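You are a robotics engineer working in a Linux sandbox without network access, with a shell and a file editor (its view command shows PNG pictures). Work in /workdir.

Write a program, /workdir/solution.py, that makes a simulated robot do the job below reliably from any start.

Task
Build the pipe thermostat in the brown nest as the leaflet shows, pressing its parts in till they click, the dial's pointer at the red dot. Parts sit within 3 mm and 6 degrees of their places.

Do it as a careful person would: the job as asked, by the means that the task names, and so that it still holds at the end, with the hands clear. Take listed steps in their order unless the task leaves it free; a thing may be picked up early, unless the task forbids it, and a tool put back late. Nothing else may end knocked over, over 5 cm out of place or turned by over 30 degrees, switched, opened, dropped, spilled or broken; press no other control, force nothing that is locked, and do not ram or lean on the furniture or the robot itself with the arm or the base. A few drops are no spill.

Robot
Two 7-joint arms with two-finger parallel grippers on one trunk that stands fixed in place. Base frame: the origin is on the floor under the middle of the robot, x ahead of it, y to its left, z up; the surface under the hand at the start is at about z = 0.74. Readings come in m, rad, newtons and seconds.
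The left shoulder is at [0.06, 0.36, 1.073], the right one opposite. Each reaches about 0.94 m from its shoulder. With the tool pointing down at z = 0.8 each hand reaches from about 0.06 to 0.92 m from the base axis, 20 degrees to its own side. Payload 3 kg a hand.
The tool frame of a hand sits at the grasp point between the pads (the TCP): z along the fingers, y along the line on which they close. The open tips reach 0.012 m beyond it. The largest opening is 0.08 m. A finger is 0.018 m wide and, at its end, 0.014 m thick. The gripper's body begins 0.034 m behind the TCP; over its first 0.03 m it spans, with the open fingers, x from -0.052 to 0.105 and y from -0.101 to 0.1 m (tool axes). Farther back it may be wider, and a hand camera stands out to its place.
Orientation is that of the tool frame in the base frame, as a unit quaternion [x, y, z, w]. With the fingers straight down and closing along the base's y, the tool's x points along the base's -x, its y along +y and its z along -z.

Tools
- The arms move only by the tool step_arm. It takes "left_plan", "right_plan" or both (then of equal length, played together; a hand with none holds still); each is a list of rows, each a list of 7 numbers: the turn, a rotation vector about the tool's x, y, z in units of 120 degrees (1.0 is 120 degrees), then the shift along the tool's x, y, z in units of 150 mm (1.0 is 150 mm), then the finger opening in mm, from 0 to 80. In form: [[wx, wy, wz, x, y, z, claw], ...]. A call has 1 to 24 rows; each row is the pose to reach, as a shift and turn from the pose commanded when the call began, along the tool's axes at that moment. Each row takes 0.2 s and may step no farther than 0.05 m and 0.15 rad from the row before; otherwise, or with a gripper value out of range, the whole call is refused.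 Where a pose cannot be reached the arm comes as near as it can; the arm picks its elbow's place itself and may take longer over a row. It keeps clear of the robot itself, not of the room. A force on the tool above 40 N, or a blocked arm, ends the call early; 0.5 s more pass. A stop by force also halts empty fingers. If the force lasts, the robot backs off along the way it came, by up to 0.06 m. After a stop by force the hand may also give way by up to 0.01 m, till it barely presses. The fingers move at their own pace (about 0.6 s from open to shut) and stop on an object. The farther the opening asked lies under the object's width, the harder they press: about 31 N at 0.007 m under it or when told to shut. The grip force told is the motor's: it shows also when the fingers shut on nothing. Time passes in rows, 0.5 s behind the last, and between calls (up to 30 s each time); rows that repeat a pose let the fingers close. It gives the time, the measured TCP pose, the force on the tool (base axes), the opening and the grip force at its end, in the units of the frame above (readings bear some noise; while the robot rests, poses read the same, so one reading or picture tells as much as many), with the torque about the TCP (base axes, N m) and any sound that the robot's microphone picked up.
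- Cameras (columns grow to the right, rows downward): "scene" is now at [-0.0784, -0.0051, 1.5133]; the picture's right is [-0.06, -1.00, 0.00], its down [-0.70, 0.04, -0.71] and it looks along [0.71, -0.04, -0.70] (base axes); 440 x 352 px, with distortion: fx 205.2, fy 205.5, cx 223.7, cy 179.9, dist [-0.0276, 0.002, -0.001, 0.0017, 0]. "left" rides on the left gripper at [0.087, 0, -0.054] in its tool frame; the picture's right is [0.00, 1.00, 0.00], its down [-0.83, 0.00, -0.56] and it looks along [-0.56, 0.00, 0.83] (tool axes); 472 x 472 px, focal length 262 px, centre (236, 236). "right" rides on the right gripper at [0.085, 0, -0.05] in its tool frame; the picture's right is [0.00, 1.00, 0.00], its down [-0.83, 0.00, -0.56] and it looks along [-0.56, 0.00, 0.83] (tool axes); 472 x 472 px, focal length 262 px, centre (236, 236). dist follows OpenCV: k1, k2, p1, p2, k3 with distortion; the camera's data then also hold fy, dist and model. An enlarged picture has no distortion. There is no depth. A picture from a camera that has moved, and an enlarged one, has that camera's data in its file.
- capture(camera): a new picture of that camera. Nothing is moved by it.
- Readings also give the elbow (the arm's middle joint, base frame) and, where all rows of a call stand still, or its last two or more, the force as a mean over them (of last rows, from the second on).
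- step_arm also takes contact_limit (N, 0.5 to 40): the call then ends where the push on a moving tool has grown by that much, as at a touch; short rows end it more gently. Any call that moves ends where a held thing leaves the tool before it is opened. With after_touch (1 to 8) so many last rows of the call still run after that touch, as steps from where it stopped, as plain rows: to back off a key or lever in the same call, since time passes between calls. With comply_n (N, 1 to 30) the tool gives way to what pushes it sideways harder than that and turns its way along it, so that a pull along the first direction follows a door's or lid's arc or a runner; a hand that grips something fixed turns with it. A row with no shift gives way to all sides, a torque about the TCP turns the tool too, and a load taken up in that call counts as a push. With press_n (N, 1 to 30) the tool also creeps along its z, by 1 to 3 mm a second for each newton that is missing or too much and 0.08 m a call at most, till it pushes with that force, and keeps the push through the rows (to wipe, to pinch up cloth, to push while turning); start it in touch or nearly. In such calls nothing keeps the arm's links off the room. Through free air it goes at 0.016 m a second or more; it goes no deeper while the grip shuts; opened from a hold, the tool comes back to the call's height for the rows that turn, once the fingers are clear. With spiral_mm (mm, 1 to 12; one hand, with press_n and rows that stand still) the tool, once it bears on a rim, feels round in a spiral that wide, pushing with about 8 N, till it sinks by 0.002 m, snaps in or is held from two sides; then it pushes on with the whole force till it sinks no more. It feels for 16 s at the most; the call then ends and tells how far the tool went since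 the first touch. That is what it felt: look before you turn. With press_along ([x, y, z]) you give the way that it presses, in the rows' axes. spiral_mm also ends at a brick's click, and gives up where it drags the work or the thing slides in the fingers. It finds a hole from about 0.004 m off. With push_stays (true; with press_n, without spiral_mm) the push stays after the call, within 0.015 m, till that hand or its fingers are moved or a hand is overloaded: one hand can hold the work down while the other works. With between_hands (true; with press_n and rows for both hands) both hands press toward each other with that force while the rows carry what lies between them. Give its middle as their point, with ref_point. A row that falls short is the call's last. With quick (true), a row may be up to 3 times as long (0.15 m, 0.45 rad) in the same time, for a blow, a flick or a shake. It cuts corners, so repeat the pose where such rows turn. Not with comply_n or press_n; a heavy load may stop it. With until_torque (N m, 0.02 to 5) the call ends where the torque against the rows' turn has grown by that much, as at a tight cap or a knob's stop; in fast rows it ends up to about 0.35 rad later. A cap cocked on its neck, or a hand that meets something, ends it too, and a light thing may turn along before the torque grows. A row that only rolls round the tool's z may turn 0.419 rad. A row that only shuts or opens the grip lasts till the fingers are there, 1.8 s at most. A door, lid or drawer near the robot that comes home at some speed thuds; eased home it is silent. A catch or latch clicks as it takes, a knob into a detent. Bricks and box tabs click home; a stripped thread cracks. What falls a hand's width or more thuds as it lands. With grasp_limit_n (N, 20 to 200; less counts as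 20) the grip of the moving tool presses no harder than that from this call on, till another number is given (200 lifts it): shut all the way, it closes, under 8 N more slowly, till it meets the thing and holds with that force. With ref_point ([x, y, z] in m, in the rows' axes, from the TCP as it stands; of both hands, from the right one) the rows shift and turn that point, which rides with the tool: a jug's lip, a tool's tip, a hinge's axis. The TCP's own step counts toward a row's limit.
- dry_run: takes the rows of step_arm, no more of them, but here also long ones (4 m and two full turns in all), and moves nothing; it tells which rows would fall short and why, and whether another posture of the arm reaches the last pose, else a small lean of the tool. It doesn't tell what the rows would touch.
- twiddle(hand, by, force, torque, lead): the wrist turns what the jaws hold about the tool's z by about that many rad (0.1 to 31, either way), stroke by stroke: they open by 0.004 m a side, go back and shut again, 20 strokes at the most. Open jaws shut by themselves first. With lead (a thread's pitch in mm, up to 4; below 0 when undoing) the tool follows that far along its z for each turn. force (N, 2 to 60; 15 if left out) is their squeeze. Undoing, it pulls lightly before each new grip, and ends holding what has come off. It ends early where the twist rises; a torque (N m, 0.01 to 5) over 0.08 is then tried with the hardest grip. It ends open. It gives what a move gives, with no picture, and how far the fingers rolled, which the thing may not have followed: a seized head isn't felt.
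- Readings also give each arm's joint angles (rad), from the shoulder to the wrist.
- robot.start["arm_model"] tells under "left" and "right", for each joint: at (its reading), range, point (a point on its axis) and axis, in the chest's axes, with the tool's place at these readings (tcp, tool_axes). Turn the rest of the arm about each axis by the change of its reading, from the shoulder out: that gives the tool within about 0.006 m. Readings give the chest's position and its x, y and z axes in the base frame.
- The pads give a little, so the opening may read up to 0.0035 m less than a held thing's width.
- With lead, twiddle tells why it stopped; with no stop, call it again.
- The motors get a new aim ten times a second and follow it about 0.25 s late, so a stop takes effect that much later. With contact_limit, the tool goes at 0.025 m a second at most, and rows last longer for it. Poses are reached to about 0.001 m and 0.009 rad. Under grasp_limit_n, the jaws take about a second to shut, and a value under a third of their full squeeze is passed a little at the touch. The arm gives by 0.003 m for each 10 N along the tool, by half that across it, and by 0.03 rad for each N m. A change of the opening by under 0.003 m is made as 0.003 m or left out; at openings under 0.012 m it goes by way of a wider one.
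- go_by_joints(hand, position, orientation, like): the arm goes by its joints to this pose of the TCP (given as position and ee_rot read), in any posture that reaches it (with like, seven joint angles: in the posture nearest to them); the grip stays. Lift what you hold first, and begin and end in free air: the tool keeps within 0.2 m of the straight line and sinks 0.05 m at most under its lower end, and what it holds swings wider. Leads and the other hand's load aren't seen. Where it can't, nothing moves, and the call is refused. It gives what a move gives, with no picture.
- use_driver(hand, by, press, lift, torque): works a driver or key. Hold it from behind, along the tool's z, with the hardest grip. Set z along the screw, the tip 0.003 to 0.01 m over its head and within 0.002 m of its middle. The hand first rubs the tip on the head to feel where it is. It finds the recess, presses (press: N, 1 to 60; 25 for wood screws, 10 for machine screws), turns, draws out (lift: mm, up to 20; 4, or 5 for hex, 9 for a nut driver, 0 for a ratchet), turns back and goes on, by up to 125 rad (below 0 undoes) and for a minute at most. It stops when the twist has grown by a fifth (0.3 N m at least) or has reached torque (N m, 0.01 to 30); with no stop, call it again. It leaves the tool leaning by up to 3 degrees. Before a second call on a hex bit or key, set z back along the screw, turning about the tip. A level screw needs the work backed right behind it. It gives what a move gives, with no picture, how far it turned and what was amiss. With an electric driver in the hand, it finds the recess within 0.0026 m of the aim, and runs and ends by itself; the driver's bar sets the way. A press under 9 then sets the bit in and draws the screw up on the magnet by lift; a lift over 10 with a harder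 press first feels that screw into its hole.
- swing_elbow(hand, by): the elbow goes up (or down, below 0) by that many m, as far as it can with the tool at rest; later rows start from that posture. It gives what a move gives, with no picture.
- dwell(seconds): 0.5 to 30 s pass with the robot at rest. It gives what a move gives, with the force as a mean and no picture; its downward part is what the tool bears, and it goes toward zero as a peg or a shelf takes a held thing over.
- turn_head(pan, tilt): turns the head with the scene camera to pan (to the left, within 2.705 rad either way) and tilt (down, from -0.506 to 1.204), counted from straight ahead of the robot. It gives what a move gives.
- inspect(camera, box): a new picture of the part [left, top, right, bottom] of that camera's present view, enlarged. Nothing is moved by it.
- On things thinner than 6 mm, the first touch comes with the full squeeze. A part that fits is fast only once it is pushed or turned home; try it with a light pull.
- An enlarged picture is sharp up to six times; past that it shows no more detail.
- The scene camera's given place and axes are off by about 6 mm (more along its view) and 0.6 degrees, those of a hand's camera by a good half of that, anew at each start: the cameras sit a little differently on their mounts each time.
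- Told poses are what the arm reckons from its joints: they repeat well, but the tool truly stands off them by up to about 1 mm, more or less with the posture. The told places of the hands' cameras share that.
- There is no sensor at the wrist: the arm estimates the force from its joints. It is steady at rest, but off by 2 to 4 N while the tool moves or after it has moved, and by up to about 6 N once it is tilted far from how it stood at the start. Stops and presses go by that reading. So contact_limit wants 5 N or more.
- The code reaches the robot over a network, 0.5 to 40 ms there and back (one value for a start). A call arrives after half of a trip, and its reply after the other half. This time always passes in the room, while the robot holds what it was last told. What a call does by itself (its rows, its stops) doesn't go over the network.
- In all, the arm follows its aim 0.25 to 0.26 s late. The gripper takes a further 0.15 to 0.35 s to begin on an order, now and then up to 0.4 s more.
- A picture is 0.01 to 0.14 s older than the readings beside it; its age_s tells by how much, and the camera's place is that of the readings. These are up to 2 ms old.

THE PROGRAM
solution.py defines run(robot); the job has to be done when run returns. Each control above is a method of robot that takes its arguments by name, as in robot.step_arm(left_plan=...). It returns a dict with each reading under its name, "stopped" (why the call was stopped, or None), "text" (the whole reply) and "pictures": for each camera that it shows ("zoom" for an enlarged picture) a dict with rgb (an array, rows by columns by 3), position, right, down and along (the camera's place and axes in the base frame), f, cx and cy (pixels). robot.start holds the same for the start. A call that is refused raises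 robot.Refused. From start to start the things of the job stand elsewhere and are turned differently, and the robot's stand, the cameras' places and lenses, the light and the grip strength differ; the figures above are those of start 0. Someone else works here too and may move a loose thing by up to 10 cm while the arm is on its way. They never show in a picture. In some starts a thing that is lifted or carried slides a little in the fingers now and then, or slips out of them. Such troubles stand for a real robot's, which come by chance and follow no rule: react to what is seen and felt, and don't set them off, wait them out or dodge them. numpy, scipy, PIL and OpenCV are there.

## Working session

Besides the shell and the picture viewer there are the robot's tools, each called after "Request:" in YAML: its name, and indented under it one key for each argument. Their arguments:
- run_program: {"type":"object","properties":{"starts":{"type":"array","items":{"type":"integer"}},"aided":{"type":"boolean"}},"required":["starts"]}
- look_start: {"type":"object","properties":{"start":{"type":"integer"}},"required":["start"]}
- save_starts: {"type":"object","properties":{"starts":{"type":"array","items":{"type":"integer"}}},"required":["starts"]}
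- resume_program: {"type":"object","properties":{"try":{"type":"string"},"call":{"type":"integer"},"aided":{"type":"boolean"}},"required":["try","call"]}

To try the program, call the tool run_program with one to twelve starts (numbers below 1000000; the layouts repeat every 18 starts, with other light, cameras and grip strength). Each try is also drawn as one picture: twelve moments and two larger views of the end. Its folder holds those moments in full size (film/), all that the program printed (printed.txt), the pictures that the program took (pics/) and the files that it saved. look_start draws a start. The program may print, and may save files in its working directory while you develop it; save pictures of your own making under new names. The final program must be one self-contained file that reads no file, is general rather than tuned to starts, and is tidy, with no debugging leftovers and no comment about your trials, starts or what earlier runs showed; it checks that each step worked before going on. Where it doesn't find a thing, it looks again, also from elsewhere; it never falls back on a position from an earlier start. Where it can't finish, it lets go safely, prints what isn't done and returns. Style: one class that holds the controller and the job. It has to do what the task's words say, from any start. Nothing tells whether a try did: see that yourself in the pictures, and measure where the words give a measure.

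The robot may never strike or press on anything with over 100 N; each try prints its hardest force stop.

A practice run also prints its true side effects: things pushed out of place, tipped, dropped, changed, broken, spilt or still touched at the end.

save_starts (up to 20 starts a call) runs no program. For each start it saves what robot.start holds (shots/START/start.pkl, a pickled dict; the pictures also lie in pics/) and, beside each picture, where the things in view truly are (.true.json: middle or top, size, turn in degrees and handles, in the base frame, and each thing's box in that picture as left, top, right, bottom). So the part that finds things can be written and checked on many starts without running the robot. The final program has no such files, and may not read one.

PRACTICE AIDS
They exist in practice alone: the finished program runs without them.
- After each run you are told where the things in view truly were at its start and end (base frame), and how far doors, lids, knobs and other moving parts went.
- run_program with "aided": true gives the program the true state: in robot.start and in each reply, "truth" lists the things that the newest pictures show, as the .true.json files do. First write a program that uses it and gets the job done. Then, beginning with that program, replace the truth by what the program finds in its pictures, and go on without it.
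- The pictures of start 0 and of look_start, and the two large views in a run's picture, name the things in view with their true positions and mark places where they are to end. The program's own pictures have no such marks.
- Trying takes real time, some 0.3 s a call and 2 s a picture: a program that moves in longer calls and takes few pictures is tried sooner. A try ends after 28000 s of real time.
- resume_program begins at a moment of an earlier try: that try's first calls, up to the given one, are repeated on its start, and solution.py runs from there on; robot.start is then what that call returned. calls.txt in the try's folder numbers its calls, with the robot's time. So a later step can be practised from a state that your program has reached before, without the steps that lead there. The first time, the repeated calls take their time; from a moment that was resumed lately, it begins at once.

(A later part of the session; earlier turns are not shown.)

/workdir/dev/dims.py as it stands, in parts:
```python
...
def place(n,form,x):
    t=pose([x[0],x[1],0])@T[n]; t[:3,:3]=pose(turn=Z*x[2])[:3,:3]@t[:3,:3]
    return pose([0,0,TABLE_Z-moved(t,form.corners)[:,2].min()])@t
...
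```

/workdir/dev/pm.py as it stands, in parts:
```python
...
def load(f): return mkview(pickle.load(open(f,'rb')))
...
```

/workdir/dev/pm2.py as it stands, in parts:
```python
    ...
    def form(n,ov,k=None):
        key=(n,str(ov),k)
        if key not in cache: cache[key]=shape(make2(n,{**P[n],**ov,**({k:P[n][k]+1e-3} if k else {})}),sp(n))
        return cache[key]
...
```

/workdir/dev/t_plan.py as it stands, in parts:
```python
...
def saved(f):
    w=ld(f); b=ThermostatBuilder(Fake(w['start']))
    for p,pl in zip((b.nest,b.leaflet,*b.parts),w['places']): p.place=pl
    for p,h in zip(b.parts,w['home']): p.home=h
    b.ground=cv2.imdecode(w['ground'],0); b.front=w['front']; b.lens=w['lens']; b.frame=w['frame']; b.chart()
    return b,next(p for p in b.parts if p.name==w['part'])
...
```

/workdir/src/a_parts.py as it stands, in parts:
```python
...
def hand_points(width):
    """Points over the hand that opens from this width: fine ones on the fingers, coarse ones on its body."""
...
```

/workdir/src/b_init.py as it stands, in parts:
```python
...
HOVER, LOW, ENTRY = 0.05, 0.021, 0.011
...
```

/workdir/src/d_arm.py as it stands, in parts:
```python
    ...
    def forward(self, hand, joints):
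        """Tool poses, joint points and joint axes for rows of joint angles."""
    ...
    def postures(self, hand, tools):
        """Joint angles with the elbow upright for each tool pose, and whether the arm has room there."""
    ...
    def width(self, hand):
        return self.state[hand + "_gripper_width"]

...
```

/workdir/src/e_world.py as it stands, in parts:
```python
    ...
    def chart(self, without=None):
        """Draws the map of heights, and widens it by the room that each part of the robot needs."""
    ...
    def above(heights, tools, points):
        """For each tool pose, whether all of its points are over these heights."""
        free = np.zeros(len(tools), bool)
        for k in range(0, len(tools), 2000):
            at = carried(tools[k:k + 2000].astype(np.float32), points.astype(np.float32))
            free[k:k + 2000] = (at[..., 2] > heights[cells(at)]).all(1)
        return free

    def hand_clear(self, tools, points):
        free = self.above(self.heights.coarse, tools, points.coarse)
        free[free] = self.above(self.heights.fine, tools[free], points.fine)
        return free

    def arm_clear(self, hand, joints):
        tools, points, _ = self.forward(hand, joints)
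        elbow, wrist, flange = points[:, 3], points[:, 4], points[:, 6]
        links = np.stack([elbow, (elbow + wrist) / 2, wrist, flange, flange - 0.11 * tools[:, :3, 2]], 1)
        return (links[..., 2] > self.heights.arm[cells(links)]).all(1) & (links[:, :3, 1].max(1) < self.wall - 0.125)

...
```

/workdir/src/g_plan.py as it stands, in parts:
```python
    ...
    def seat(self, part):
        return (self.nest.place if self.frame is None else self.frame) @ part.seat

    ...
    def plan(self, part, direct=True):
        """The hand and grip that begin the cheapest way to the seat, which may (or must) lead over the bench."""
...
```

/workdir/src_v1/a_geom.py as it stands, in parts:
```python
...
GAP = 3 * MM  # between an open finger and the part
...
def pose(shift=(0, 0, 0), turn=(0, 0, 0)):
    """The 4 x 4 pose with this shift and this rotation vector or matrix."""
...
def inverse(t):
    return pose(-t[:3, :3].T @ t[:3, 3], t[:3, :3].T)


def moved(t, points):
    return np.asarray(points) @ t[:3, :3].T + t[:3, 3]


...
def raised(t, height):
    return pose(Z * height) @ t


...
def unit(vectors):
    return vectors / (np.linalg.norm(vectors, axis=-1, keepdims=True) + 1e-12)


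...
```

```bash
cd /workdir && cat > dev/lg.sh <<'EOF'
#!/bin/bash
# usage: lg.sh run from to
sed -n "${2:-1},${3:-9999}p" /workdir/runs/$1*/log.txt | grep -v "^[0-9]* inspect" | sed -e "s/'like': \[[^]]*\], //" -e "s/, 'orientation': \[[^]]*\]//" -e "s/step_arm {'\([lr]\)[a-z]*_plan': /\1 /" -e "s/, 'press_along': \[[^]]*\]//" -e "s/go_by_joints {'hand': '\([lr]\)[a-z]*', 'position':/\1 go/" -e "s/rows last //" -e "s/-\?0\.0,/0,/g" -e "s/'//g" | cut -c1-${W:-190}
EOF
chmod +x dev/lg.sh; dev/lg.sh 019_start36 | sed -n '/plan base/,$p' | head -70
```

```text
## plan base shell left w45 tilt 10 yaw 13 seat {}
28 l 5 [0, 0, 0, 0, 0, 0, 51.4]} -> t37.1 [690.3, 299.8, 1030.4] F[-0.9, -1.8, 1.1] w51.9 g0 
29 l go [0.741, 0.21, 0.813]} -> t38.9 [740.8, 209.6, 812.7] F[2.3, -0.9, 1.9] w51.9 g0 
## fit030_0 look_again base shell s0.07 n288 [-0.66, 2.5, -0.29, -0.07, -0.02, 2.55]
## rec base shell [0.735 0.209 0.748] 0.015 0.13
31 l go [0.69, 0.3, 1.03]} -> t42.5 [689.7, 300.4, 1029.0] F[0, -0.1, 0.5] w51.9 g0 
32 l 5 [0, 0, 0, 0, 0, 0, 14.0]} -> t45.2 [689.7, 300.3, 1029.9] F[-0.8, 0.7, -0.2] w13.9 g0 
33 capture {camera: left}  taken
## rec base shell [0.702 0.253 0.75 ] 0.023 0.34
35 l go [0.4, 0.36, 1.0]} -> t49.0 [399.7, 360.4, 1000.0] F[-1.2, -0.6, -0.2] w13.9 g0 
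36 r go [0.69, 0, 1.03]} -> t52.4 [689.7, 0, 1030.0] F[-0.5, -0.6, -0.3] w14.1 g0 
37 capture {camera: right}  taken
## rec base shell [0.705 0.251 0.75 ] 0.025 0.65
## survey True []
## plan base shell left w45 tilt 10 yaw 16 seat {}
39 r go [0.4, -0.36, 1.0]} -> t57.5 [399.3, -360.2, 999.7] F[-0.7, -0.7, 0.1] w14.1 g0 
40 l 5 [0, 0, 0, 0, 0, 0, 51.4]} -> t59.5 [400.2, 359.9, 1000.1] F[0.3, -1.3, 0.1] w51.9 g0 
41 l go [0.709, 0.253, 0.813]} -> t62.3 [709.4, 252.8, 812.7] F[0.2, 0.2, -0.6] w51.9 g0 
## fit042_1 look_again base shell s0.92 n283 [-2.1, 1.13, -0.98, 0, 0.01, -0.4]
43 l 4 [-0.1, 0, 0.4, -1.1, 1.6, 16.0, 51.4]} -> t63.9 [707.7, 253.8, 796.5] F[1.6, 0.2, 0.1] w51.9 g0 
44 l 9 [0, 0, 0, -6.0, 0, 34.5, 51.4], contact_limit: 8} -> t66.3 [707.5, 254.1, 762.3] F[0.9, -0.7, 4.4] w51.9 g0 
45 l 5 [0, 0, 0, 0, 0, 0, 0.0]} -> t68.1 [707.9, 253.9, 762.5] F[-0.3, -0.6, 5.6] w44.3 g34 
46 l 7 [0, 0, 0, 8.6, 0, -49.2, 0.0]} -> t70.0 [706.8, 253.8, 811.8] F[1.0, -3.1, 0.2] w44.3 g34 
## fit047_2 refit_load base shell s0.98 n256 [0.15, 0, 0.52, -0.06, 0.14, -0.2]
## dest seat
48 l go [0.772, -0.014, 0.824]} -> t73.4 [772.0, -14.1, 824.5] F[1.2, 1.0, -1.5] w44.3 g34 
## fit049_3 refit_load base shell s0.98 n256 [0.03, -0.01, -0.06, -0.01, -0.03, 0.02]
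## fit050_4 refit_work nest s1.00 n124 [-2.63, 0.05, -1.0, -0.05, 0.02, -0.51]
51 l 11 [-0.1, 0.1, 0.5, -5.2, 2.7, 29.6, 0.0], contact_limit: 8} -> t76.6 [769.6, -14.5, 794.2] F[1.1, 1.2, 0.3] w44.3 g34 
## fit052_5 refit_load base shell s0.92 n256 [-0.15, -0.02, 0.11, 0.04, -0.06, -0.02]
## fit053_6 refit_work nest s0.99 n149 [0.19, 0.05, -0.41, 0.12, 0.21, 0.53]
54 l 4 [-0.2, -0.1, -0.5, -1.7, -0.2, 10.2, 0.0], contact_limit: 8} -> t78.5 [769.7, -14.4, 783.2] F[0.6, -1.7, 0.1] w44.3 g34 
55 l 9 [0, 0, 0, -2.2, 0, 12.8, 0.0], contact_limit: 6} -> t80.8 [769.4, -14.2, 772.5] F[-1.0, -0.8, 5.5] w44.3 g34 
56 l 12 [0, 0, 0, 0, 0, 0, 0.0], press_n: 10, comply_n: 3} -> t83.7 [769.8, -14.3, 772.4] F[0.1, -1.4, 7.8] w44.3 g34 
57 l 10 [0, 0, 0, 0, 0, 0, 0.0], press_n: 2, comply_n: 3} -> t86.2 [768.9, -14.2, 772.4] F[3.1, -0.7, 0.9] w44.3 g34 
## pressed base shell True NOCLICK part in frame [-0.38, -0.51, -0.51, 0.08, 0.3, 0.2]
58 l 5 [0, 0, 0, 0, 0, 0, 51.4]} -> t88.0 [768.9, -14.0, 771.7] F[0.8, -0.1, 0.7] w50.9 g32 
59 l 7 [0, 0, 0, 8.3, 0, -49.3, 51.4]} -> t89.9 [768.2, -14.1, 821.0] F[1.6, -0.9, -1.2] w50.9 g32 
## fit060_7 refit_work nest s0.69 n201 [-0.21, -0.01, -0.05, -0.03, 0, 0.06]
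## fit061_8 seated base shell s0.09 n280 [-0.13, -0.26, -0.43, -2.1, -0.16, -0.59]
62 l go [0.69, 0.3, 1.03]} -> t93.6 [690.3, 300.5, 1030.0] F[1.1, -0.8, -0.7] w50.9 g32 
63 l 5 [0, 0, 0, 0, 0, 0, 14.0]} -> t95.2 [690.4, 300.1, 1029.8] F[1.1, -0.9, -0.1] w50.9 g32 
64 capture {camera: left}  taken
65 l go [0.4, 0.36, 1.0]} -> t98.1 [400, 360.3, 1000.0] F[1.5, -0.3, -0.2] w50.9 g32 
66 r go [0.69, 0, 1.03]} -> t101.5 [689.9, 0.2, 1029.3] F[-0.5, -0.1, 0.0] w14.1 g0 
67 capture {camera: right}  taken
68 r go [0.69, -0.3, 1.03]} -> t103.6 [689.8, -300.2, 1029.9] F[-0.5, -0.2, -0.1] w14.1 g0 
69 capture {camera: right}  taken
## rec base shell [ 0.695 -0.547  0.75 ] 0.067 0.19
## rec base shell [ 0.723 -0.591  0.75 ] 0.03 0.29
72 r go [0.4, -0.36, 1.0]} -> t108.4 [400.3, -360.3, 1000.0] F[0.4, -0.4, -0.7] w14.1 g0 
73 l go [0.66, 0.34, 0.98]} -> t110.6 [659.6, 339.3, 979.8] F[0.5, -1.6, 1.0] w50.9 g32 
74 capture {camera: left}  taken
75 l go [0.74, 0.14, 1.04]} -> t112.8 [740, 140.1, 1040.0] F[0.7, -1.5, 0.2] w50.9 g32 
76 capture {camera: left}  taken
77 l go [0.62, 0, 0.94]} -> t114.8 [619.9, 0.2, 940.9] F[0.2, -0.9, 1.4] w50.9 g32 
78 capture {camera: left}  taken
79 l go [0.4, 0.36, 1.0]} -> t117.8 [399.2, 360, 999.9] F[0.9, -0.4, -0.3] w50.9 g32 
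80 r go [0.74, -0.16, 1.04]} -> t121.1 [740, -159.6, 1040.3] F[-0.6, -0.5, -0.2] w14.1 g0 
81 capture {camera: right}  taken
82 r go [0.66, -0.42, 1.0]} -> t123.4 [659.9, -420.3, 1000.0] F[0.1, -0.2, 0.5] w14.1 g0 
83 capture {camera: right}  taken
## rec base shell [ 0.693 -0.57   0.75 ] 0.071 0.21
## rec base shell [ 0.698 -0.661  0.75 ] 0.074 0.16
## survey False [base shell]
86 r go [0.4, -0.36, 1.0]} -> t128.0 [399.7, -360.2, 999.8] F[1.2, -0.2, -0.4] w14.1 g0 
```

```bash
cd /workdir && for k in 36 37 38 39; do grep -h "## calibrate" runs/019_start$k/log.txt; done; for k in 38 39; do W=150 dev/lg.sh 019_start$k | sed -n '/plan base/,/seated/p' | grep -v "^[0-9]* . go\|capture\|## rec"; done
```

```text
## calibrate left True [90.5, -1.84, -55.8, -26.79, -26.89, 87.14]
## calibrate right True [88.29, 1.68, -54.93, -26.7, -27.02, 86.81]
## calibrate left True [85.08, -4.35, -46.09, -26.72, -26.71, 87.04]
## calibrate right True [82.95, 1.25, -51.84, -26.92, -26.74, 87.07]
## calibrate left True [84.89, -1.46, -55.87, -26.82, -26.77, 87.0]
## calibrate right True [88.38, -2.22, -58.56, -26.51, -26.94, 86.99]
## calibrate left True [85.83, -1.77, -56.98, -27.03, -26.83, 87.5]
## calibrate right True [86.39, -0.62, -53.9, -26.87, -26.58, 86.96]
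## plan base shell left w45 tilt -0 yaw 17 seat {}
26 l 5 [0, 0, 0, 0, 0, 0, 51.4]} -> t34.7 [689.7, 299.8, 1030.1] F[-0.5, 1.0, -0.1] w51.2 g0 
## fit028_0 look_again base shell s0.01 n297 [-0.97, 3.86, 0.06, 0, 0, 2.96]
30 l 5 [0, 0, 0, 0, 0, 0, 14.0]} -> t41.1 [690.2, 300.2, 1030.1] F[-2.5, -0.4, -1.5] w14.2 g0 
## survey True []
## plan base shell left w45 tilt -0 yaw 17 seat {}
33 l 5 [0, 0, 0, 0, 0, 0, 51.4]} -> t44.8 [690.2, 300.2, 1030.1] F[-2.6, -0.5, -1.6] w51.2 g0 
## fit035_1 look_again base shell s0.87 n297 [-0.14, 0.85, -0.3, 0.02, -0.1, -0.03]
36 l 4 [0, -0.1, 0, -0.1, 0.9, 15.3, 51.4]} -> t47.9 [756.7, 334.0, 795.2] F[-2.6, 0, -0.2] w51.2 g0 
37 l 9 [0, 0, 0, 0.1, 0, 35.0, 51.4], contact_limit: 8} -> t50.2 [756.6, 334.1, 760.6] F[-1.3, 2.3, 0.3] w51.2 g0 
38 l 5 [0, 0, 0, 0, 0, 0, 0.0]} -> t52.1 [756.6, 334.2, 760.6] F[-1.6, 2.9, 1.6] w44.2 g30 
39 l 7 [0, 0, 0, -0.1, 0, -50, 0.0]} -> t54.0 [756.5, 334.4, 810.8] F[-0.2, 0.8, -2.5] w44.2 g30 
## fit040_2 refit_load base shell s0.91 n259 [0.3, 0.11, -0.28, 0.09, -0.23, 0.19]
## dest seat
## fit042_3 refit_load base shell s0.96 n258 [0.22, 0.05, -0.21, -0.01, 0.23, 0.1]
## fit043_4 refit_work nest s0.96 n137 [-0.81, -0.14, -1.71, -0.03, -0.01, -0.27]
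44 l 11 [0, -0.2, 0.2, -0.1, 0.7, 30.9, 0.0], contact_limit: 8} -> t60.6 [770.2, 85.4, 792.2] F[-2.4, 0.5, -3.5] w44.2 g30 
## fit045_5 refit_load base shell s0.95 n259 [-0.03, -0.04, 0.1, 0.04, -0.09, -0.03]
## fit046_6 refit_work nest s0.94 n105 [0.08, -0.17, -0.14, -0.03, -0.04, 0.11]
47 l 4 [0, 0.1, -0.1, 0.2, -0.1, 10, 0.0], contact_limit: 8} -> t62.5 [770.1, 85.4, 781.8] F[-2.2, -0.4, -2.1] w44.2 g30 
48 l 9 [0, 0, 0, 0, 0, 13.0, 0.0], contact_limit: 6} -> t65.4 [770.3, 85.4, 770.7] F[-0.2, 0.9, 0.9] w44.2 g30 stopped in row 9 (left hand): the force
49 l 12 [0, 0, 0, 0, 0, 0, 0.0], press_n: 10, comply_n: 3} -> t68.3 [770.4, 85.3, 770.6] F[-2.7, 1.6, 13.2] w44.2 g30 
50 l 10 [0, 0, 0, 0, 0, 0, 0.0], press_n: 2, comply_n: 3} -> t70.9 [769.0, 86.1, 770.9] F[-3.2, -0.4, 4.1] w44.2 g30 
## pressed base shell True NOCLICK part in frame [-0.8, -0.57, 0.01, 1.16, -0.02, -0.1]
51 l 5 [0, 0, 0, 0, 0, 0, 51.4]} -> t72.6 [768.9, 85.6, 769.1] F[-0.9, 2.3, 0.4] w51.2 g28 
52 l 7 [0, 0, 0, 0, -0.8, -50, 51.4]} -> t74.5 [768.8, 85.8, 819.1] F[-2.1, 3.5, -3.4] w51.2 g28 
## fit053_7 refit_work nest s0.61 n215 [-0.26, 0.36, 0.19, 0.02, 0.01, -0.04]
## fit054_8 seated base shell s0.04 n281 [0.39, -0.13, 0.23, 0.51, -0.16, 0.26]
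## plan base shell left w45 tilt 10 yaw -138 seat {}
28 l 5 [0, 0, 0, 0, 0, 0, 51.4]} -> t36.8 [689.7, 299.8, 1030.1] F[-0.6, 0.1, -0.6] w51.8 g0 
## fit030_0 look_again base shell s0.79 n286 [0.32, -0.5, 0.53, -0.03, 0.04, -0.1]
31 l 3 [0, 0, 0.1, -2.6, 0.6, 14.2, 51.4]} -> t42.9 [784.3, 342.2, 797.3] F[0.4, -0.6, 0.4] w51.8 g0 
32 l 9 [0, 0, 0, -6.1, 0, 34.5, 51.4], contact_limit: 8} -> t45.2 [784.8, 342.3, 762.9] F[0.8, -1.7, 0.4] w51.8 g0 
33 l 5 [0, 0, 0, 0, 0, 0, 0.0]} -> t47.1 [784.5, 342.0, 763.1] F[1.4, 0, 1.0] w44.2 g32 
34 l 7 [0, 0, 0, 8.7, 0, -49.2, 0.0]} -> t49.1 [784.4, 343.1, 811.7] F[0.5, -0.8, -2.2] w44.2 g32 
## fit035_1 refit_load base shell s0.97 n249 [-0.47, 0.03, 0.31, -0.02, -0.14, 0.02]
## dest seat
## TRAVEL FAILED left [770.5, -14.17, 824.15, 121.91, -122.09, 10.88]
## fit036_2 refit_load base shell s0.97 n249 [-0.01, -0.01, -0.02, -0.03, -0.04, -0.01]
## dest seat
## TRAVEL FAILED left [770.49, -14.18, 824.13, 121.9, -122.09, 10.96]
## fit037_3 refit_load base shell s0.96 n249 [0, 0, 0, -0.01, 0, -0.0]
## dest seat
## TRAVEL FAILED left [770.49, -14.18, 824.13, 121.9, -122.09, 10.97]
## fit038_4 refit_load base shell s0.96 n249 [0, 0, 0, 0, 0, -0.0]
## dest [0.64  0.364 0.74 ]
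## fit040_5 refit_load base shell s0.98 n249 [-0.08, 0, 0.03, -0.06, 0.03, -0.01]
41 l 11 [0.1, 0, 0, -7.3, 0.1, 41.3, 0.0], contact_limit: 8} -> t58.1 [640.5, 364.5, 771.3] F[1.0, 1.6, -0.3] w44.2 g32 
42 l 5 [0, 0, 0, -1.6, 0, 8.9, 0.0], contact_limit: 6} -> t59.6 [640.8, 364.4, 763.0] F[0.2, 0.2, 5.2] w44.2 g32 
43 l 5 [0, 0, 0, 0, 0, 0, 51.4]} -> t62.5 [640.7, 364.4, 762.9] F[1.5, -0.3, 0.6] w51.2 g0 
44 l 7 [0, 0, 0, 8.8, -0.1, -49.2, 51.4]} -> t64.4 [640, 364.9, 811.3] F[0.1, -0.2, -0.1] w51.2 g0 
## plan base shell left w45 tilt 10 yaw 30 seat {}
## fit046_6 look_again base shell s0.92 n286 [0.34, -0.36, -0.44, -0.01, 0, -0.22]
47 l 4 [0, 0, 0.2, -2.8, -0.5, 15.2, 51.4]} -> t67.0 [641.6, 364.9, 797.2] F[-0.4, -1.1, -0.4] w51.2 g0 
48 l 9 [0, 0, 0, -6.1, 0, 34.5, 51.4], contact_limit: 8} -> t69.3 [641.2, 364.7, 762.7] F[-0.1, -0.5, 1.2] w51.2 g0 
49 l 5 [0, 0, 0, 0, 0, 0, 0.0]} -> t71.2 [641.5, 365.0, 762.9] F[0.1, 0.3, 0.9] w44.2 g32 
50 l 7 [0, 0, 0, 8.7, 0, -49.2, 0.0]} -> t73.1 [641.1, 364.9, 812.3] F[0.9, 0.9, -2.1] w44.2 g32 
## fit051_7 refit_load base shell s0.97 n249 [0.06, 0.02, 0.3, -0.08, 0.18, 0.0]
## dest seat
## fit053_8 refit_load base shell s0.99 n249 [-0.03, -0.01, 0.02, 0.15, -0.01, 0.03]
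## fit054_9 refit_work nest s0.99 n117 [-0.62, -0.85, -1.19, -0.14, 0.01, 0.08]
55 l 11 [-0.1, 0.1, -0.1, -4.3, 0.6, 29.9, 0.0], contact_limit: 8} -> t79.5 [770, -14.1, 793.6] F[0.3, 0.3, 0.4] w44.2 g32 
## fit056_10 refit_load base shell s0.93 n249 [-0.2, -0.03, 0.15, 0.1, -0.12, -0.03]
## fit057_11 refit_work nest s1.00 n149 [0.18, 0.17, 0.18, 0.1, -0.06, 0.14]
58 l 4 [0, 0, -0.1, -1.7, -0.2, 9.5, 0.0], contact_limit: 8} -> t81.2 [770.1, -14.8, 783.9] F[-0.3, -1.3, -0.4] w44.2 g32 
59 l 9 [0, 0, 0, -2.3, 0, 12.8, 0.0], contact_limit: 6} -> t83.5 [770.2, -14.7, 773.0] F[0.4, -0.7, 1.2] w44.2 g32 
60 l 12 [0, 0, 0, 0, 0, 0, 0.0], press_n: 10, comply_n: 3} -> t86.4 [770.3, -14.7, 772.9] F[0.7, -1.1, 7.5] w44.2 g32 
61 l 10 [0, 0, 0, 0, 0, 0, 0.0], press_n: 2, comply_n: 3} -> t88.9 [770, -14.1, 773.2] F[-1.1, -0.8, 2.5] w44.2 g32 
## pressed base shell True NOCLICK part in frame [-0.36, -0.15, -0.06, -0.26, -0.24, 0.03]
62 l 5 [0, 0, 0, 0, 0, 0, 51.4]} -> t90.6 [769.7, -14.1, 770.7] F[0.3, 1.3, -1.3] w51.0 g30 
63 l 7 [0, 0, 0, 8.9, 0.3, -49.2, 51.4]} -> t92.5 [769.5, -14.1, 821.2] F[1.6, -0.7, -0.7] w51.0 g30 
## fit064_12 refit_work nest s0.68 n196 [-0.12, -0.23, 0.43, 0.02, 0.05, -0.16]
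## fit065_13 seated base shell s0.03 n270 [0.25, -1.0, 0.24, 1.29, 0.09, -0.15]
```

```bash
cd /workdir && W=150 dev/lg.sh 019_start37 | sed -n '/## survey/,$p' | grep -v "^[0-9]* . go\|capture" | head -150
```

```text
## survey True []
## plan pilot light NONE {direct: False}
## plan pilot light NONE {direct: False}
## plan base shell left w45 tilt -0 yaw -80 seat {}
29 l 5 [0, 0, 0, 0, 0, 0, 51.4]} -> t42.5 [690, 300.1, 1030.0] F[0.4, 0.1, -0.5] w51.2 g0 
## fit031_0 look_again base shell s0.86 n290 [0.12, -0.1, 0.3, -0.15, -0.03, -0.18]
32 l 3 [0, -0.2, 0.2, -0.1, 0.1, 14.7, 51.4]} -> t46.6 [668.1, 365.4, 796.7] F[-1.3, 1.2, 0.8] w51.2 g0 
33 l 9 [0, 0, 0, 0.1, 0, 35.0, 51.4], contact_limit: 8} -> t48.9 [668.1, 365.1, 762.0] F[-1.4, 1.3, 0.6] w51.2 g0 
34 l 5 [0, 0, 0, 0, 0, 0, 0.0]} -> t50.8 [668.2, 365.2, 762.0] F[-1.6, 1.3, 0.2] w44.2 g37 
35 l 7 [0, 0, 0, -0.1, 0, -50, 0.0]} -> t52.7 [668.4, 365.3, 811.8] F[-2.3, -0.5, -0.9] w44.2 g36 
## fit036_1 refit_load base shell s0.94 n296 [0.08, 0.14, -0.27, -0.05, -0.14, -0.02]
## dest seat
## fit038_2 refit_load base shell s0.92 n250 [0.17, -0.01, -0.15, -0.09, 0.17, 0.01]
## fit039_3 refit_work nest s0.99 n95 [0.64, -0.38, 0.28, -0.05, 0.02, 0.04]
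40 l 10 [0.1, -0.1, -0.1, 0.2, -0.6, 28.9, 0.0], contact_limit: 8} -> t61.4 [770.5, 85.3, 793.2] F[-2.5, -0.1, 0.8] w44.2 g37 
## fit041_4 refit_load base shell s0.92 n251 [0, -0.01, 0.05, -0.04, -0.04, -0.03]
## fit042_5 refit_work nest s0.91 n116 [0.07, 0.01, -0.77, -0.08, -0.06, -0.04]
43 l 4 [0.1, 0.1, 0.1, -0.1, 0, 10.7, 0.0], contact_limit: 8} -> t63.2 [770.8, 85.1, 783.1] F[-1.5, -1.8, 0.2] w44.2 g37 
44 l 9 [0, 0, 0, 0, 0, 13.0, 0.0], contact_limit: 6} -> t66.1 [770.8, 84.8, 772.1] F[-1.5, -0.7, -0.5] w44.2 g37 stopped in row 9 (left hand): the for
45 l 12 [0, 0, 0, 0, 0, 0, 0.0], press_n: 10, comply_n: 3} -> t69.0 [770.7, 84.6, 771.8] F[-7.9, -0.2, 10.8] w44.2 g37 
46 l 10 [0, 0, 0, 0, 0, 0, 0.0], press_n: 2, comply_n: 3} -> t71.5 [769.7, 85.2, 772.0] F[-0.6, 0, 1.7] w44.2 g37 
## pressed base shell True NOCLICK part in frame [-0.24, -0.94, 0.11, -0.15, -0.21, -0.0]
47 l 5 [0, 0, 0, 0, 0, 0, 51.4]} -> t73.4 [768.9, 85.2, 771.7] F[-2.2, -0.9, 3.1] w51.2 g1 
48 l 7 [0, 0, 0, 0.3, 0, -50, 51.4]} -> t75.3 [769.1, 85.6, 821.4] F[-3.5, 1.0, -1.2] w51.2 g0 
## fit049_6 refit_work nest s0.96 n232 [-0.13, 0.01, 0.44, 0.09, -0.05, -0.0]
## fit050_7 seated base shell s0.86 n275 [-0.31, 0.08, -0.17, -0.08, 0.01, 0.18]
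## plan pilot light NONE {direct: False}
## plan pilot light NONE {direct: False}
## plan switch left w40 tilt -35 yaw 18 bench {}
51 l 5 [0, 0, 0, 0, 0, 0, 46.0]} -> t84.6 [769.1, 85.7, 821.2] F[-3.7, 0.9, -1.1] w46.2 g0 
## fit053_8 look_again switch s0.94 n292 [-0.08, -1.05, 0.54, -0.01, 0.02, -0.01]
54 l 3 [0, 0, 0, 8.6, -1.0, 11.6, 46.0]} -> t88.1 [809.6, 267.7, 800.4] F[-1.5, -1.6, -0.4] w46.2 g0 
55 l 9 [0, 0, 0, 20.1, 0, 28.7, 46.0], contact_limit: 8} -> t90.4 [809.3, 267.6, 765.5] F[-2.6, -1.2, 1.0] w46.2 g0 
56 l 5 [0, 0, 0, 0, 0, 0, 0.0]} -> t92.3 [809.4, 267.2, 765.3] F[-4.1, -1.8, 0.3] w39.3 g37 
57 l 7 [0, 0, 0, -28.7, 0, -41.0, 0.0]} -> t94.2 [808.8, 267.5, 815.1] F[-1.5, -2.8, -2.6] w39.3 g38 
## fit058_9 refit_load switch s0.97 n194 [0, 0, -0.14, 0.23, 0.16, -0.22]
## dest [0.602 0.067 0.74 ]
## fit062_10 refit_load switch s0.98 n193 [0.05, 0, -0.06, -0.05, -0.26, -0.11]
63 l 11 [0, 0.3, 0.1, -34.4, 0, 24.3, 0.0], contact_limit: 8} -> t103.2 [602.0, 77.4, 769.1] F[-1.5, 2.2, 0.3] w39.3 g37 
64 l 5 [0, 0, 0, -7.4, 0, 5.1, 0.0], contact_limit: 6} -> t104.7 [602.0, 77.2, 761.5] F[-2.2, 1.6, 3.7] w39.3 g37 
65 l 5 [0, 0, 0, 0, 0, 0, 46.0]} -> t106.6 [602.0, 77.3, 760.2] F[-1.1, 0.2, 1.7] w46.2 g0 
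66 l 7 [0, 0, 0, 41.0, -0.1, -28.6, 46.0]} -> t108.5 [601.8, 77.7, 810.3] F[-2.5, 1.3, -1.8] w46.2 g0 
## plan switch left w40 tilt -0 yaw -90 seat {}
## fit070_11 look_again switch s0.87 n304 [0.09, -0.92, 0.3, -0.02, 0.01, -0.13]
71 l 3 [0, 0, 0.1, -0.9, 0.1, 14.7, 46.0]} -> t115.0 [602.2, 65.5, 802.2] F[-1.5, -0.5, 1.8] w46.2 g0 
72 l 9 [0, 0, 0, 0, 0, 35.0, 46.0], contact_limit: 8} -> t117.3 [602.4, 65.9, 767.7] F[-2.0, 0.9, 1.1] w46.2 g0 
73 l 5 [0, 0, 0, 0, 0, 0, 0.0]} -> t119.2 [602.4, 65.9, 767.7] F[-2.0, 0.9, 1.1] w39.1 g37 
74 l 7 [0, 0, 0, 0, 0, -50, 0.0]} -> t121.1 [602.0, 66.0, 817.5] F[-1.0, 0.4, -2.2] w39.1 g36 
## fit075_12 refit_load switch s0.74 n313 [0.34, 0.06, 0.04, 0.11, 0.28, -0.03]
## slid? True best 0.75 [0.31, 0.07, 0.04, 0.11, 0.28, -0.03]
## dest seat
## fit077_13 refit_load switch s0.73 n310 [-0.02, 0, 0.02, 0, -0.04, 0.03]
## slid? True best 0.73 [-0.01, 0, 0.02, 0, -0.04, 0.03]
## fit078_14 refit_work nest s0.94 n230 [0.49, 0.18, 0.24, 0.03, -0.27, 0.51]
## fit078_15 refit_work base shell s0.76 n227 [-0.45, -0.06, -0.01, 0, 0, 0.04]
79 l 10 [0, 0.3, -0.6, -0.2, -0.2, 28.7, 0.0], contact_limit: 8} -> t130.1 [769.9, 110.9, 802.9] F[-2.0, 0.2, 0.1] w39.1 g37 
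## fit080_16 refit_load switch s0.64 n314 [0.09, 0.02, -0.07, -0.13, 0.02, -0.06]
## slid? True best 0.65 [0.08, 0.01, -0.06, -0.13, 0.02, -0.06]
## fit081_17 refit_work nest s0.92 n217 [-0.01, 0.05, -0.08, 0.01, -0.01, -0.53]
## fit081_18 refit_work base shell s0.68 n138 [-0.27, -0.04, -0.04, 0.01, 0, -0.0]
82 l 4 [0.1, 0, 0.6, 0.4, -0.1, 10.2, 0.0], contact_limit: 8} -> t133.6 [769.7, 110.5, 792.4] F[-3.2, 1.5, 1.5] w39.1 g38 
83 l 9 [0, 0, 0, 0, 0, 13.0, 0.0], contact_limit: 6} -> t135.9 [770.4, 110.3, 783.0] F[-1.8, 1.3, 5.6] w39.1 g37 
84 l 12 [0, 0, 0, 0, 0, 0, 0.0], press_n: 28, comply_n: 3} -> t138.8 [770.2, 110.6, 781.5] F[-2.1, 1.1, 27.4] w39.1 g37 heard: snap
85 l 10 [0, 0, 0, 0, 0, 0, 0.0], press_n: 2, comply_n: 3} -> t141.3 [769.2, 111.0, 781.8] F[-0.9, 0.1, 3.2] w39.1 g37 
## pressed switch True click part in frame [0.03, -0.31, -0.11, 1.12, -0.4, -0.04]
86 l 5 [0, 0, 0, 0, 0, 0, 46.0]} -> t143.2 [768.1, 110.8, 779.8] F[-0.5, -1.0, 0.8] w46.1 g0 
87 l 7 [0, 0, 0, 1.0, 0.3, -50, 46.0]} -> t145.2 [768.7, 111.7, 829.7] F[-0.9, -0.4, -1.1] w46.1 g0 
## fit088_19 refit_work nest s0.95 n272 [0.05, 0.28, -0.03, 0.03, 0.01, -0.04]
## fit088_20 refit_work base shell s0.61 n156 [-0.26, 0.42, -0.03, 0.01, 0, 0.02]
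## fit089_21 seated switch s0.77 n246 [0.1, 0.13, -0.13, -0.04, 0.13, 0.02]
## plan pilot light NONE {direct: False}
## plan pilot light NONE {direct: False}
## plan terminal block left w30 tilt 0 yaw 6 bench {}
90 l 5 [0, 0, 0, 0, 0, 0, 36.0]} -> t154.5 [768.6, 111.5, 830.0] F[-1.2, -0.2, -1.0] w36.0 g0 
## fit092_22 look_again terminal block s0.96 n400 [-0.29, 0.2, 0.79, 0, -0.01, -0.11]
93 l 3 [0, 0, 0.1, 0.3, 0.2, 14.2, 36.0]} -> t160.4 [787.8, 337.9, 791.6] F[-2.7, 0.2, 1.0] w36.0 g0 
94 l 9 [0, 0, 0, 0, 0, 35.0, 36.0], contact_limit: 8} -> t162.7 [788.0, 338.3, 756.2] F[-1.9, 0.7, -0.8] w36.0 g0 
95 l 5 [0, 0, 0, 0, 0, 0, 0.0]} -> t164.6 [787.9, 338.3, 756.2] F[-1.9, 0.7, -0.9] w29.2 g37 
96 l 7 [0, 0, 0, 0, 0, -50, 0.0]} -> t166.6 [787.6, 338.1, 806.2] F[-1.9, 0.2, -1.7] w29.2 g37 
## fit097_23 refit_load terminal block s0.95 n358 [0.15, 0.02, -0.48, -0.05, 0.36, -0.01]
## dest [0.594 0.061 0.749]
## fit099_24 refit_load terminal block s0.85 n360 [0.1, 0.03, -0.04, -0.04, 0.17, -0.07]
100 l 11 [0, -0.2, 0.1, 0.2, 0, 42.0, 0.0], contact_limit: 8} -> t172.9 [599.2, 71.1, 763.7] F[-1.7, -0.5, 0.1] w29.2 g37 
101 l 5 [0, 0, 0, 0.1, 0, 9.0, 0.0], contact_limit: 6} -> t174.8 [599.1, 71.2, 756.4] F[-2.3, 0.3, 2.1] w29.2 g37 stopped in row 5 (left hand): the fo
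102 l 1 [0.3, 0, 0, -0.4, 0, 1.9, 0.0], contact_limit: 6} -> t175.5 [599.2, 71.1, 756.3] F[-1.5, 0.1, 5.6] w29.2 g37 
103 l 5 [0, 0, 0, 0, 0, 0, 36.0]} -> t177.8 [599.1, 71.1, 756.3] F[-2.2, -0.7, 2.1] w36.4 g0 
104 l 7 [0, 0, 0, -0.5, -0.1, -50, 36.0]} -> t179.7 [598.7, 70.4, 804.4] F[-1.6, 0.7, -0.7] w36.4 g0 
## plan terminal block left w30 tilt -35 yaw -120 bench {}
## fit106_25 look_again terminal block s0.91 n400 [0.33, 0.66, 0.3, 0.04, -0.01, -0.12]
107 l 3 [0.1, 0, 0.1, 9.0, 0, 11.6, 36.0]} -> t188.0 [603.7, 78.6, 796.5] F[-3.3, 2.9, 1.0] w36.4 g0 
108 l 9 [0, 0, 0, 20.1, 0, 28.7, 36.0], contact_limit: 8} -> t190.3 [603.6, 79.3, 761.5] F[-2.0, 0.8, 2.2] w36.4 g0 
109 l 5 [0, 0, 0, 0, 0, 0, 0.0]} -> t192.2 [603.6, 79.3, 761.2] F[-2.0, 1.2, 2.1] w29.1 g38 
110 l 7 [0, 0, 0, -28.6, 0, -41.0, 0.0]} -> t194.1 [603.9, 79.4, 811.1] F[-2.4, 1.5, -1.4] w29.1 g37 
## fit111_26 refit_load terminal block s0.79 n252 [-0.37, 0.03, -0.2, 0.05, 1.08, -0.13]
## slid? True best 0.79 [-0.65, 0.04, -0.19, 0.05, 1.08, -0.13]
## dest [0.599 0.071 0.74 ]
## fit113_27 refit_load terminal block s0.95 n251 [-0.13, -0.02, -0.03, -0.02, -0.51, 0.02]
114 l 11 [0, 0.5, 0, -33.9, 0.1, 24.8, 0.0], contact_limit: 8} -> t202.9 [609.5, 76.5, 768.5] F[-0.9, 1.6, 1.1] w29.1 g37 
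115 l 5 [0, 0, 0, -7.3, 0, 5.2, 0.0], contact_limit: 6} -> t204.5 [609.7, 76.6, 760.2] F[-0.9, 2.9, 5.7] w29.1 g37 
116 l 5 [0, 0, 0, 0, 0, 0, 36.0]} -> t206.2 [609.0, 77.0, 759.6] F[-1.1, 1.9, 0.5] w36.0 g0 
117 l 7 [0, 0, 0, 40.7, -0.1, -29.1, 36.0]} -> t208.1 [608.9, 77.0, 809.0] F[-3.2, 2.6, -0.6] w36.0 g0 
## plan terminal block left w18 tilt -0 yaw -60 seat {}
118 l 5 [0, 0, 0, 0, 0, 0, 24.0]} -> t210.2 [608.9, 76.9, 809.5] F[-3.1, 2.7, 0.3] w24.0 g0 
## fit122_28 look_again terminal block s1.00 n316 [-0.35, 0.03, 0.63, -0.07, -0.01, -0.09]
123 l 3 [0, -0.1, 0.1, 0.2, -0.3, 14.4, 24.0]} -> t215.3 [598.9, 70.9, 799.2] F[0.6, -2.0, 0.8] w24.0 g0 
124 l 9 [0, 0, 0, 0, 0, 35.0, 24.0], contact_limit: 8} -> t217.6 [598.5, 70.8, 764.7] F[-1.4, -0.1, 1.4] w24.0 g0 
125 l 5 [0, 0, 0, 0, 0, 0, 0.0]} -> t219.6 [598.6, 70.8, 764.6] F[-1.5, 0.2, 1.5] w17.2 g38 
126 l 7 [0, 0, 0, -0.1, 0, -50, 0.0]} -> t221.5 [598.4, 71.2, 814.6] F[-2.7, -1.1, -0.8] w17.2 g37 
## fit127_29 refit_load terminal block s0.90 n240 [-0.13, 0.03, 0.28, 0.02, -0.49, -0.01]
## dest seat
## fit129_30 refit_load terminal block s0.86 n262 [0.05, 0.02, 0, -0.06, -0.09, -0.01]
## fit130_31 refit_work nest s0.94 n253 [-0.29, -0.2, 0.04, 0.1, -0.03, -0.07]
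## fit130_32 refit_work base shell s0.51 n146 [-0.25, 0.52, -0.01, 0, 0, 0.02]
131 l 10 [0.2, 0.1, 0.1, -0.8, 0.2, 29.0, 0.0], contact_limit: 8} -> t228.5 [769.8, 53.4, 800.1] F[-2.2, -0.4, 1.3] w17.2 g37 
## fit132_33 refit_load terminal block s0.88 n262 [0.11, 0.02, -0.07, -0.1, 0.05, 0.01]
## fit133_34 refit_work nest s0.90 n234 [-0.46, -0.29, -0.01, 0.06, 0.08, 0.03]
## fit133_35 refit_work base shell s0.40 n124 [-0.17, 0.54, -0.02, 0, 0, 0.01]
134 l 4 [0.2, -0.1, 0, -0.6, 0.3, 10.1, 0.0], contact_limit: 8} -> t230.3 [770.1, 53.5, 789.7] F[-2.2, 0.8, 0.1] w17.2 g37 
135 l 9 [0, 0, 0, -0.2, 0.1, 13.0, 0.0], contact_limit: 6} -> t232.9 [770.6, 52.7, 780.2] F[-2.8, -0.4, 1.7] w17.2 g37 stopped in row 9 (left hand): t
136 l 12 [0, 0, 0, 0, 0, 0, 0.0], press_n: 28, comply_n: 3} -> t235.8 [770.7, 52.9, 778.7] F[-4.8, 0.6, 28.7] w17.2 g37 heard: snap
137 l 10 [0, 0, 0, 0, 0, 0, 0.0], press_n: 2, comply_n: 3} -> t238.3 [769.6, 53.1, 778.7] F[-2.9, -0.5, 2.8] w17.2 g37 
## pressed terminal block True click part in frame [0.07, 0.2, -0.33, 0.63, -0.24, -0.04]
138 l 5 [0, 0, 0, 0, 0, 0, 24.0]} -> t240.0 [769.6, 52.7, 778.5] F[-3.9, 0.2, 4.3] w24.1 g0 
139 l 7 [0, 0, 0, 1.2, -0.1, -50, 24.0]} -> t241.9 [768.5, 54.2, 827.2] F[-2.1, 0, -1.2] w24.1 g0 
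## fit140_36 refit_work nest s0.90 n270 [0.41, 0.2, -0.06, -0.06, -0.11, -0.03]
## fit140_37 refit_work base shell s0.48 n143 [-0.24, 0.5, -0.01, 0, 0, -0.05]
## fit141_38 seated terminal block s0.95 n288 [-0.03, 0.14, 0.36, -0.03, 0.25, 0.05]
## plan pilot light NONE {}
## rec pilot light [0.864 0.047 0.75 ] 0.015 1.00
## survey True []
## plan pilot light NONE {}
## rec pilot light [0.864 0.048 0.75 ] 0.016 1.00
## survey True []
## plan pilot light NONE {}
## rec pilot light [0.865 0.048 0.75 ] 0.015 1.00
## survey True []
## plan pilot light NONE {}
## rec pilot light [0.864 0.048 0.75 ] 0.016 1.00
## survey True []
## plan pilot light NONE {}
## rec pilot light [0.865 0.048 0.75 ] 0.015 1.00
## survey True []
## plan pilot light NONE {}
## rec pilot light [0.864 0.048 0.75 ] 0.016 1.00
## survey True []
## plan pilot light NONE {}
## rec pilot light [0.864 0.048 0.75 ] 0.016 1.00
## survey True []
## plan pilot light NONE {}
## rec pilot light [0.865 0.048 0.75 ] 0.015 1.00
```

```bash
cd /workdir && cat > solution.py <<'EOF'
import numpy as np
def run(robot):
    st=dict(robot.start)
    def show(tag,r):
        st.update(r); print(tag,'t%.1f'%r['time'],np.round(np.array(r['left_position'])*1000,1),np.round(r['left_ee_rot'],3),r['left_ft_force'],r['left_gripper_width'],[l[:150] for l in r['text'].split('\n') if not l.startswith(('time','left','right','chest','head','truth'))])
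    def go(tag,rows,**k): show(tag,robot.step_arm(left_plan=[[0,0,0,0,0,z/150,w] for z,w in rows],**k))
    def sync():
        try: show('sync',robot.go_by_joints(hand='left',position=list(st['left_position']),orientation=list(st['left_ee_rot']),like=list(st['left_joint angles'])))
        except robot.Refused as e: print('refused',e)
    go('press 28',[(0,0)]*12,press_n=28,comply_n=3)
    sync()
    go('still',[(0,0)]*3)
    go('pull',[(-1,0),(-2,0),(-2,0)])
    go('press 28',[(0,0)]*12,press_n=28,comply_n=3)
    sync()
    go('open',[(0,46)]*5)
    go('up 5',[(-5,46)])
    go('up 20',[(-10,46),(-20,46)])
EOF
cd dev && cat > t_trav.py <<'EOF'
from t_plan import *
b,p=saved(sorted(glob.glob(W+'runs/019_start39/world*.pkl'))[0])
m=b.plan(p); hand=m.hand; start=raised(p.place@m.grip,HOVER); j,ok=b.postures(hand,start); print(j,ok,b.wall)
b.aim[hand]=start; b.state[hand+'_joint angles']=j[0]; b.state[hand+'_gripper_width']=0.0442
b.load=Record(hand=hand,part=p,pose=inverse(m.grip),move=m); p.place=None; b.chart()
target=raised(b.seat(p)@m.grip,HOVER); joints_now=j[0]; self=b
points = hand_points(self.width(hand) - 2 * GAP); points.fine = np.vstack([points.fine, moved(self.load.pose, self.load.part.form.points[::4])])
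for rise, back in ((0, 0), (0.03, 0), (0.03, 0.04), (0.06, 0.08), (0.1, 0.14), (0.16, 0.22)):
    stops = [pose([*(back * unit(self.shoulder[hand] - end[:2, 3])), rise]) @ end for end in (start, target)]
    stops = np.array((stops if rise else []) + [target])
    joints, reachable = self.postures(hand, stops)
    legs = list(zip([joints_now, *joints], joints))
    path = np.vstack([np.linspace(a, b_, 3 + int(np.abs(b_ - a).max() / 0.025)) for a, b_ in legs])
    tools = self.forward(hand, path)[0]
    at_end = np.min([np.abs(tools - end)[:, :3].max((1, 2)) for end in (start, target)], axis=0) < 0.04
    roomy = self.above(self.heights.transit, tools, np.vstack([points.fine, points.coarse]))
    S=lambda m:''.join('.' if x else 'X' for x in m[::3])
    print(rise,back,reachable,joints[:,6].round(2)); print(S(roomy)); print(S(roomy|at_end&self.hand_clear(tools,points))); print(S(self.arm_clear(hand,path)))
EOF
python t_trav.py; grep -n "go_by_joints" ../runs/019_start39/log.txt | sed -n 7,12p | cut -c1-250
```

```text
[[ 0.03888383  0.82116895  0.          1.55837611 -0.20503809  0.64747269 -2.20706676]] [ True] 0.5404369083148605
0 0 [ True] [1.93]
........................................................
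........................................................
........................................................
0.03 0 [ True  True  True] [-2.22  1.94  1.93]
............................................................
............................................................
............................................................
0.03 0.04 [ True  True  True] [-2.19  1.9   1.93]
.................................................................
.................................................................
.................................................................
0.06 0.08 [ True  True  True] [-2.18  1.89  1.93]
......................................................................
......................................................................
......................................................................
0.1 0.14 [ True  True  True] [-2.18  1.87  1.93]
.............................................................................
.............................................................................
.............................................................................
0.16 0.22 [ True  True  True] [-2.2   1.87  1.93]
....................................................................................
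....................................................................................
....................................................................................
58:36 go_by_joints {'hand': 'left', 'position': [0.771, -0.014, 0.824], 'like': [0.455, 1.138, 0.0, 0.923, 0.188, 1.01, 1.93], 'orientation': [-0.704, 0.705, -0.063, -0.062]} REFUSED it found no way there; nothing moved
63:37 go_by_joints {'hand': 'left', 'position': [0.77, -0.014, 0.824], 'like': [0.455, 1.137, 0.0, 0.925, 0.188, 1.008, 1.929], 'orientation': [-0.704, 0.705, -0.063, -0.062]} REFUSED it found no way there; nothing moved
68:38 go_by_joints {'hand': 'left', 'position': [0.77, -0.014, 0.824], 'like': [0.455, 1.137, 0.0, 0.926, 0.188, 1.007, 1.929], 'orientation': [-0.704, 0.705, -0.063, -0.062]} REFUSED it found no way there; nothing moved
73:39 go_by_joints {'hand': 'left', 'position': [0.641, 0.365, 0.813], 'like': [-0.025, 0.558, 0.0, 1.969, 0.123, 0.774, 0.404], 'orientation': [-0.258, 0.962, -0.024, -0.086]} -> t55.2 [640.2, 364.2, 813.0] F[0.1, 0.1, -1.3] w44.2 g32 
81:45 go_by_joints {'hand': 'left', 'position': [0.641, 0.365, 0.813], 'like': [-0.025, 0.558, 0.0, 1.97, 0.119, 0.771, 0.406], 'orientation': [-0.258, 0.962, -0.023, -0.084]} -> t65.5 [641.5, 364.8, 812.2] F[1.1, -0.3, -0.4] w51.2 g0 
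91:52 go_by_joints {'hand': 'left', 'position': [0.77, -0.014, 0.824], 'like': [0.455, 1.138, 0.0, 0.923, 0.181, 1.011, 1.934], 'orientation': [-0.704, 0.705, -0.061, -0.06]} -> t76.3 [770.3, -13.8, 823.7] F[1.0, -0.3, -0.7] w44.2 g32 
```

Request:
resume_program:
  try: "019_start37"
  call: 83

```text
start 37: the program ran to its end; ended at 149 s after 9 calls; force stops 0; side effects: none; picture: runs/020_start37/film.png
truly, at the start (base frame, m): black base shell middle [0.667, 0.371, 0.748], turned 100.0 degrees; brown bimetal switch middle [0.81, 0.266, 0.754], turned -72.0 degrees; white terminal block middle [0.787, 0.338, 0.749], turned 10.0 degrees; orange pilot light middle [0.867, 0.048, 0.746], turned -70.0 degrees; black cable grommet middle [0.677, -0.32, 0.749], turned -80.0 degrees; cream cover middle [0.674, -0.07, 0.754], turned -179.0 degrees; black dial middle [0.76, -0.174, 0.747], turned 57.0 degrees; yellow test lead middle [0.669, -0.47, 0.742]; yellow sample thermostat middle [0.782, -0.448, 0.745], turned -90.0 degrees; yellow test plug middle [0.78, -0.492, 0.745], turned -90.0 degrees
truly, at the end (base frame, m): black base shell middle [0.77, 0.08, 0.758], turned -90.0 degrees; brown bimetal switch middle [0.77, 0.109, 0.775], turned -90.0 degrees; white terminal block middle [0.787, 0.338, 0.749], turned 10.0 degrees; orange pilot light middle [0.867, 0.048, 0.746], turned -70.0 degrees; black cable grommet middle [0.677, -0.32, 0.749], turned -80.0 degrees; cream cover middle [0.674, -0.07, 0.754], turned -179.0 degrees; black dial middle [0.76, -0.174, 0.747], turned 57.0 degrees; leaflet middle [1.022, 0.028, 0.873], turned -84.0 degrees; yellow test lead middle [0.669, -0.47, 0.742]; red test lead middle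 [0.673, -0.56, 0.742]
press 28 t138.8 [770.3 110.6 781.6] [ 1.    -0.001  0.009  0.001] [-2.1, 1.1, 27.4] 0.0391 ['heard: snap']
sync t139.6 [770.3 110.4 781.6] [ 1.    -0.001  0.009  0.001] [-0.6, 0.0, -0.1] 0.0391 []
still t140.7 [770.3 110.5 781.6] [ 1.    -0.001  0.009  0.001] [-1.2, -0.2, -0.3] 0.0391 []
pull t141.8 [770.2 110.4 783.4] [ 1.    -0.001  0.009  0.001] [-2.3, -0.6, -1.6] 0.0391 []
press 28 t144.7 [770.2 110.6 781.3] [ 1.    -0.001  0.016  0.002] [-3.0, -0.1, 26.8] 0.0391 []
sync t145.5 [770.2 110.5 781.3] [ 1.    -0.001  0.016  0.002] [-3.2, -0.5, 0.6] 0.0391 []
open t147.2 [770.2 110.5 781.3] [ 1.    -0.001  0.016  0.002] [-3.5, -0.5, 0.6] 0.0461 []
up 5 t147.9 [770.1 110.3 785.8] [ 1.    -0.001  0.016  0.002] [-2.4, -0.1, 0.2] 0.0461 []
up 20 t148.8 [769.  110.7 805.8] [ 1.    -0.001  0.016  0.002] [-0.8, -0.2, 0.7] 0.0461 []
```

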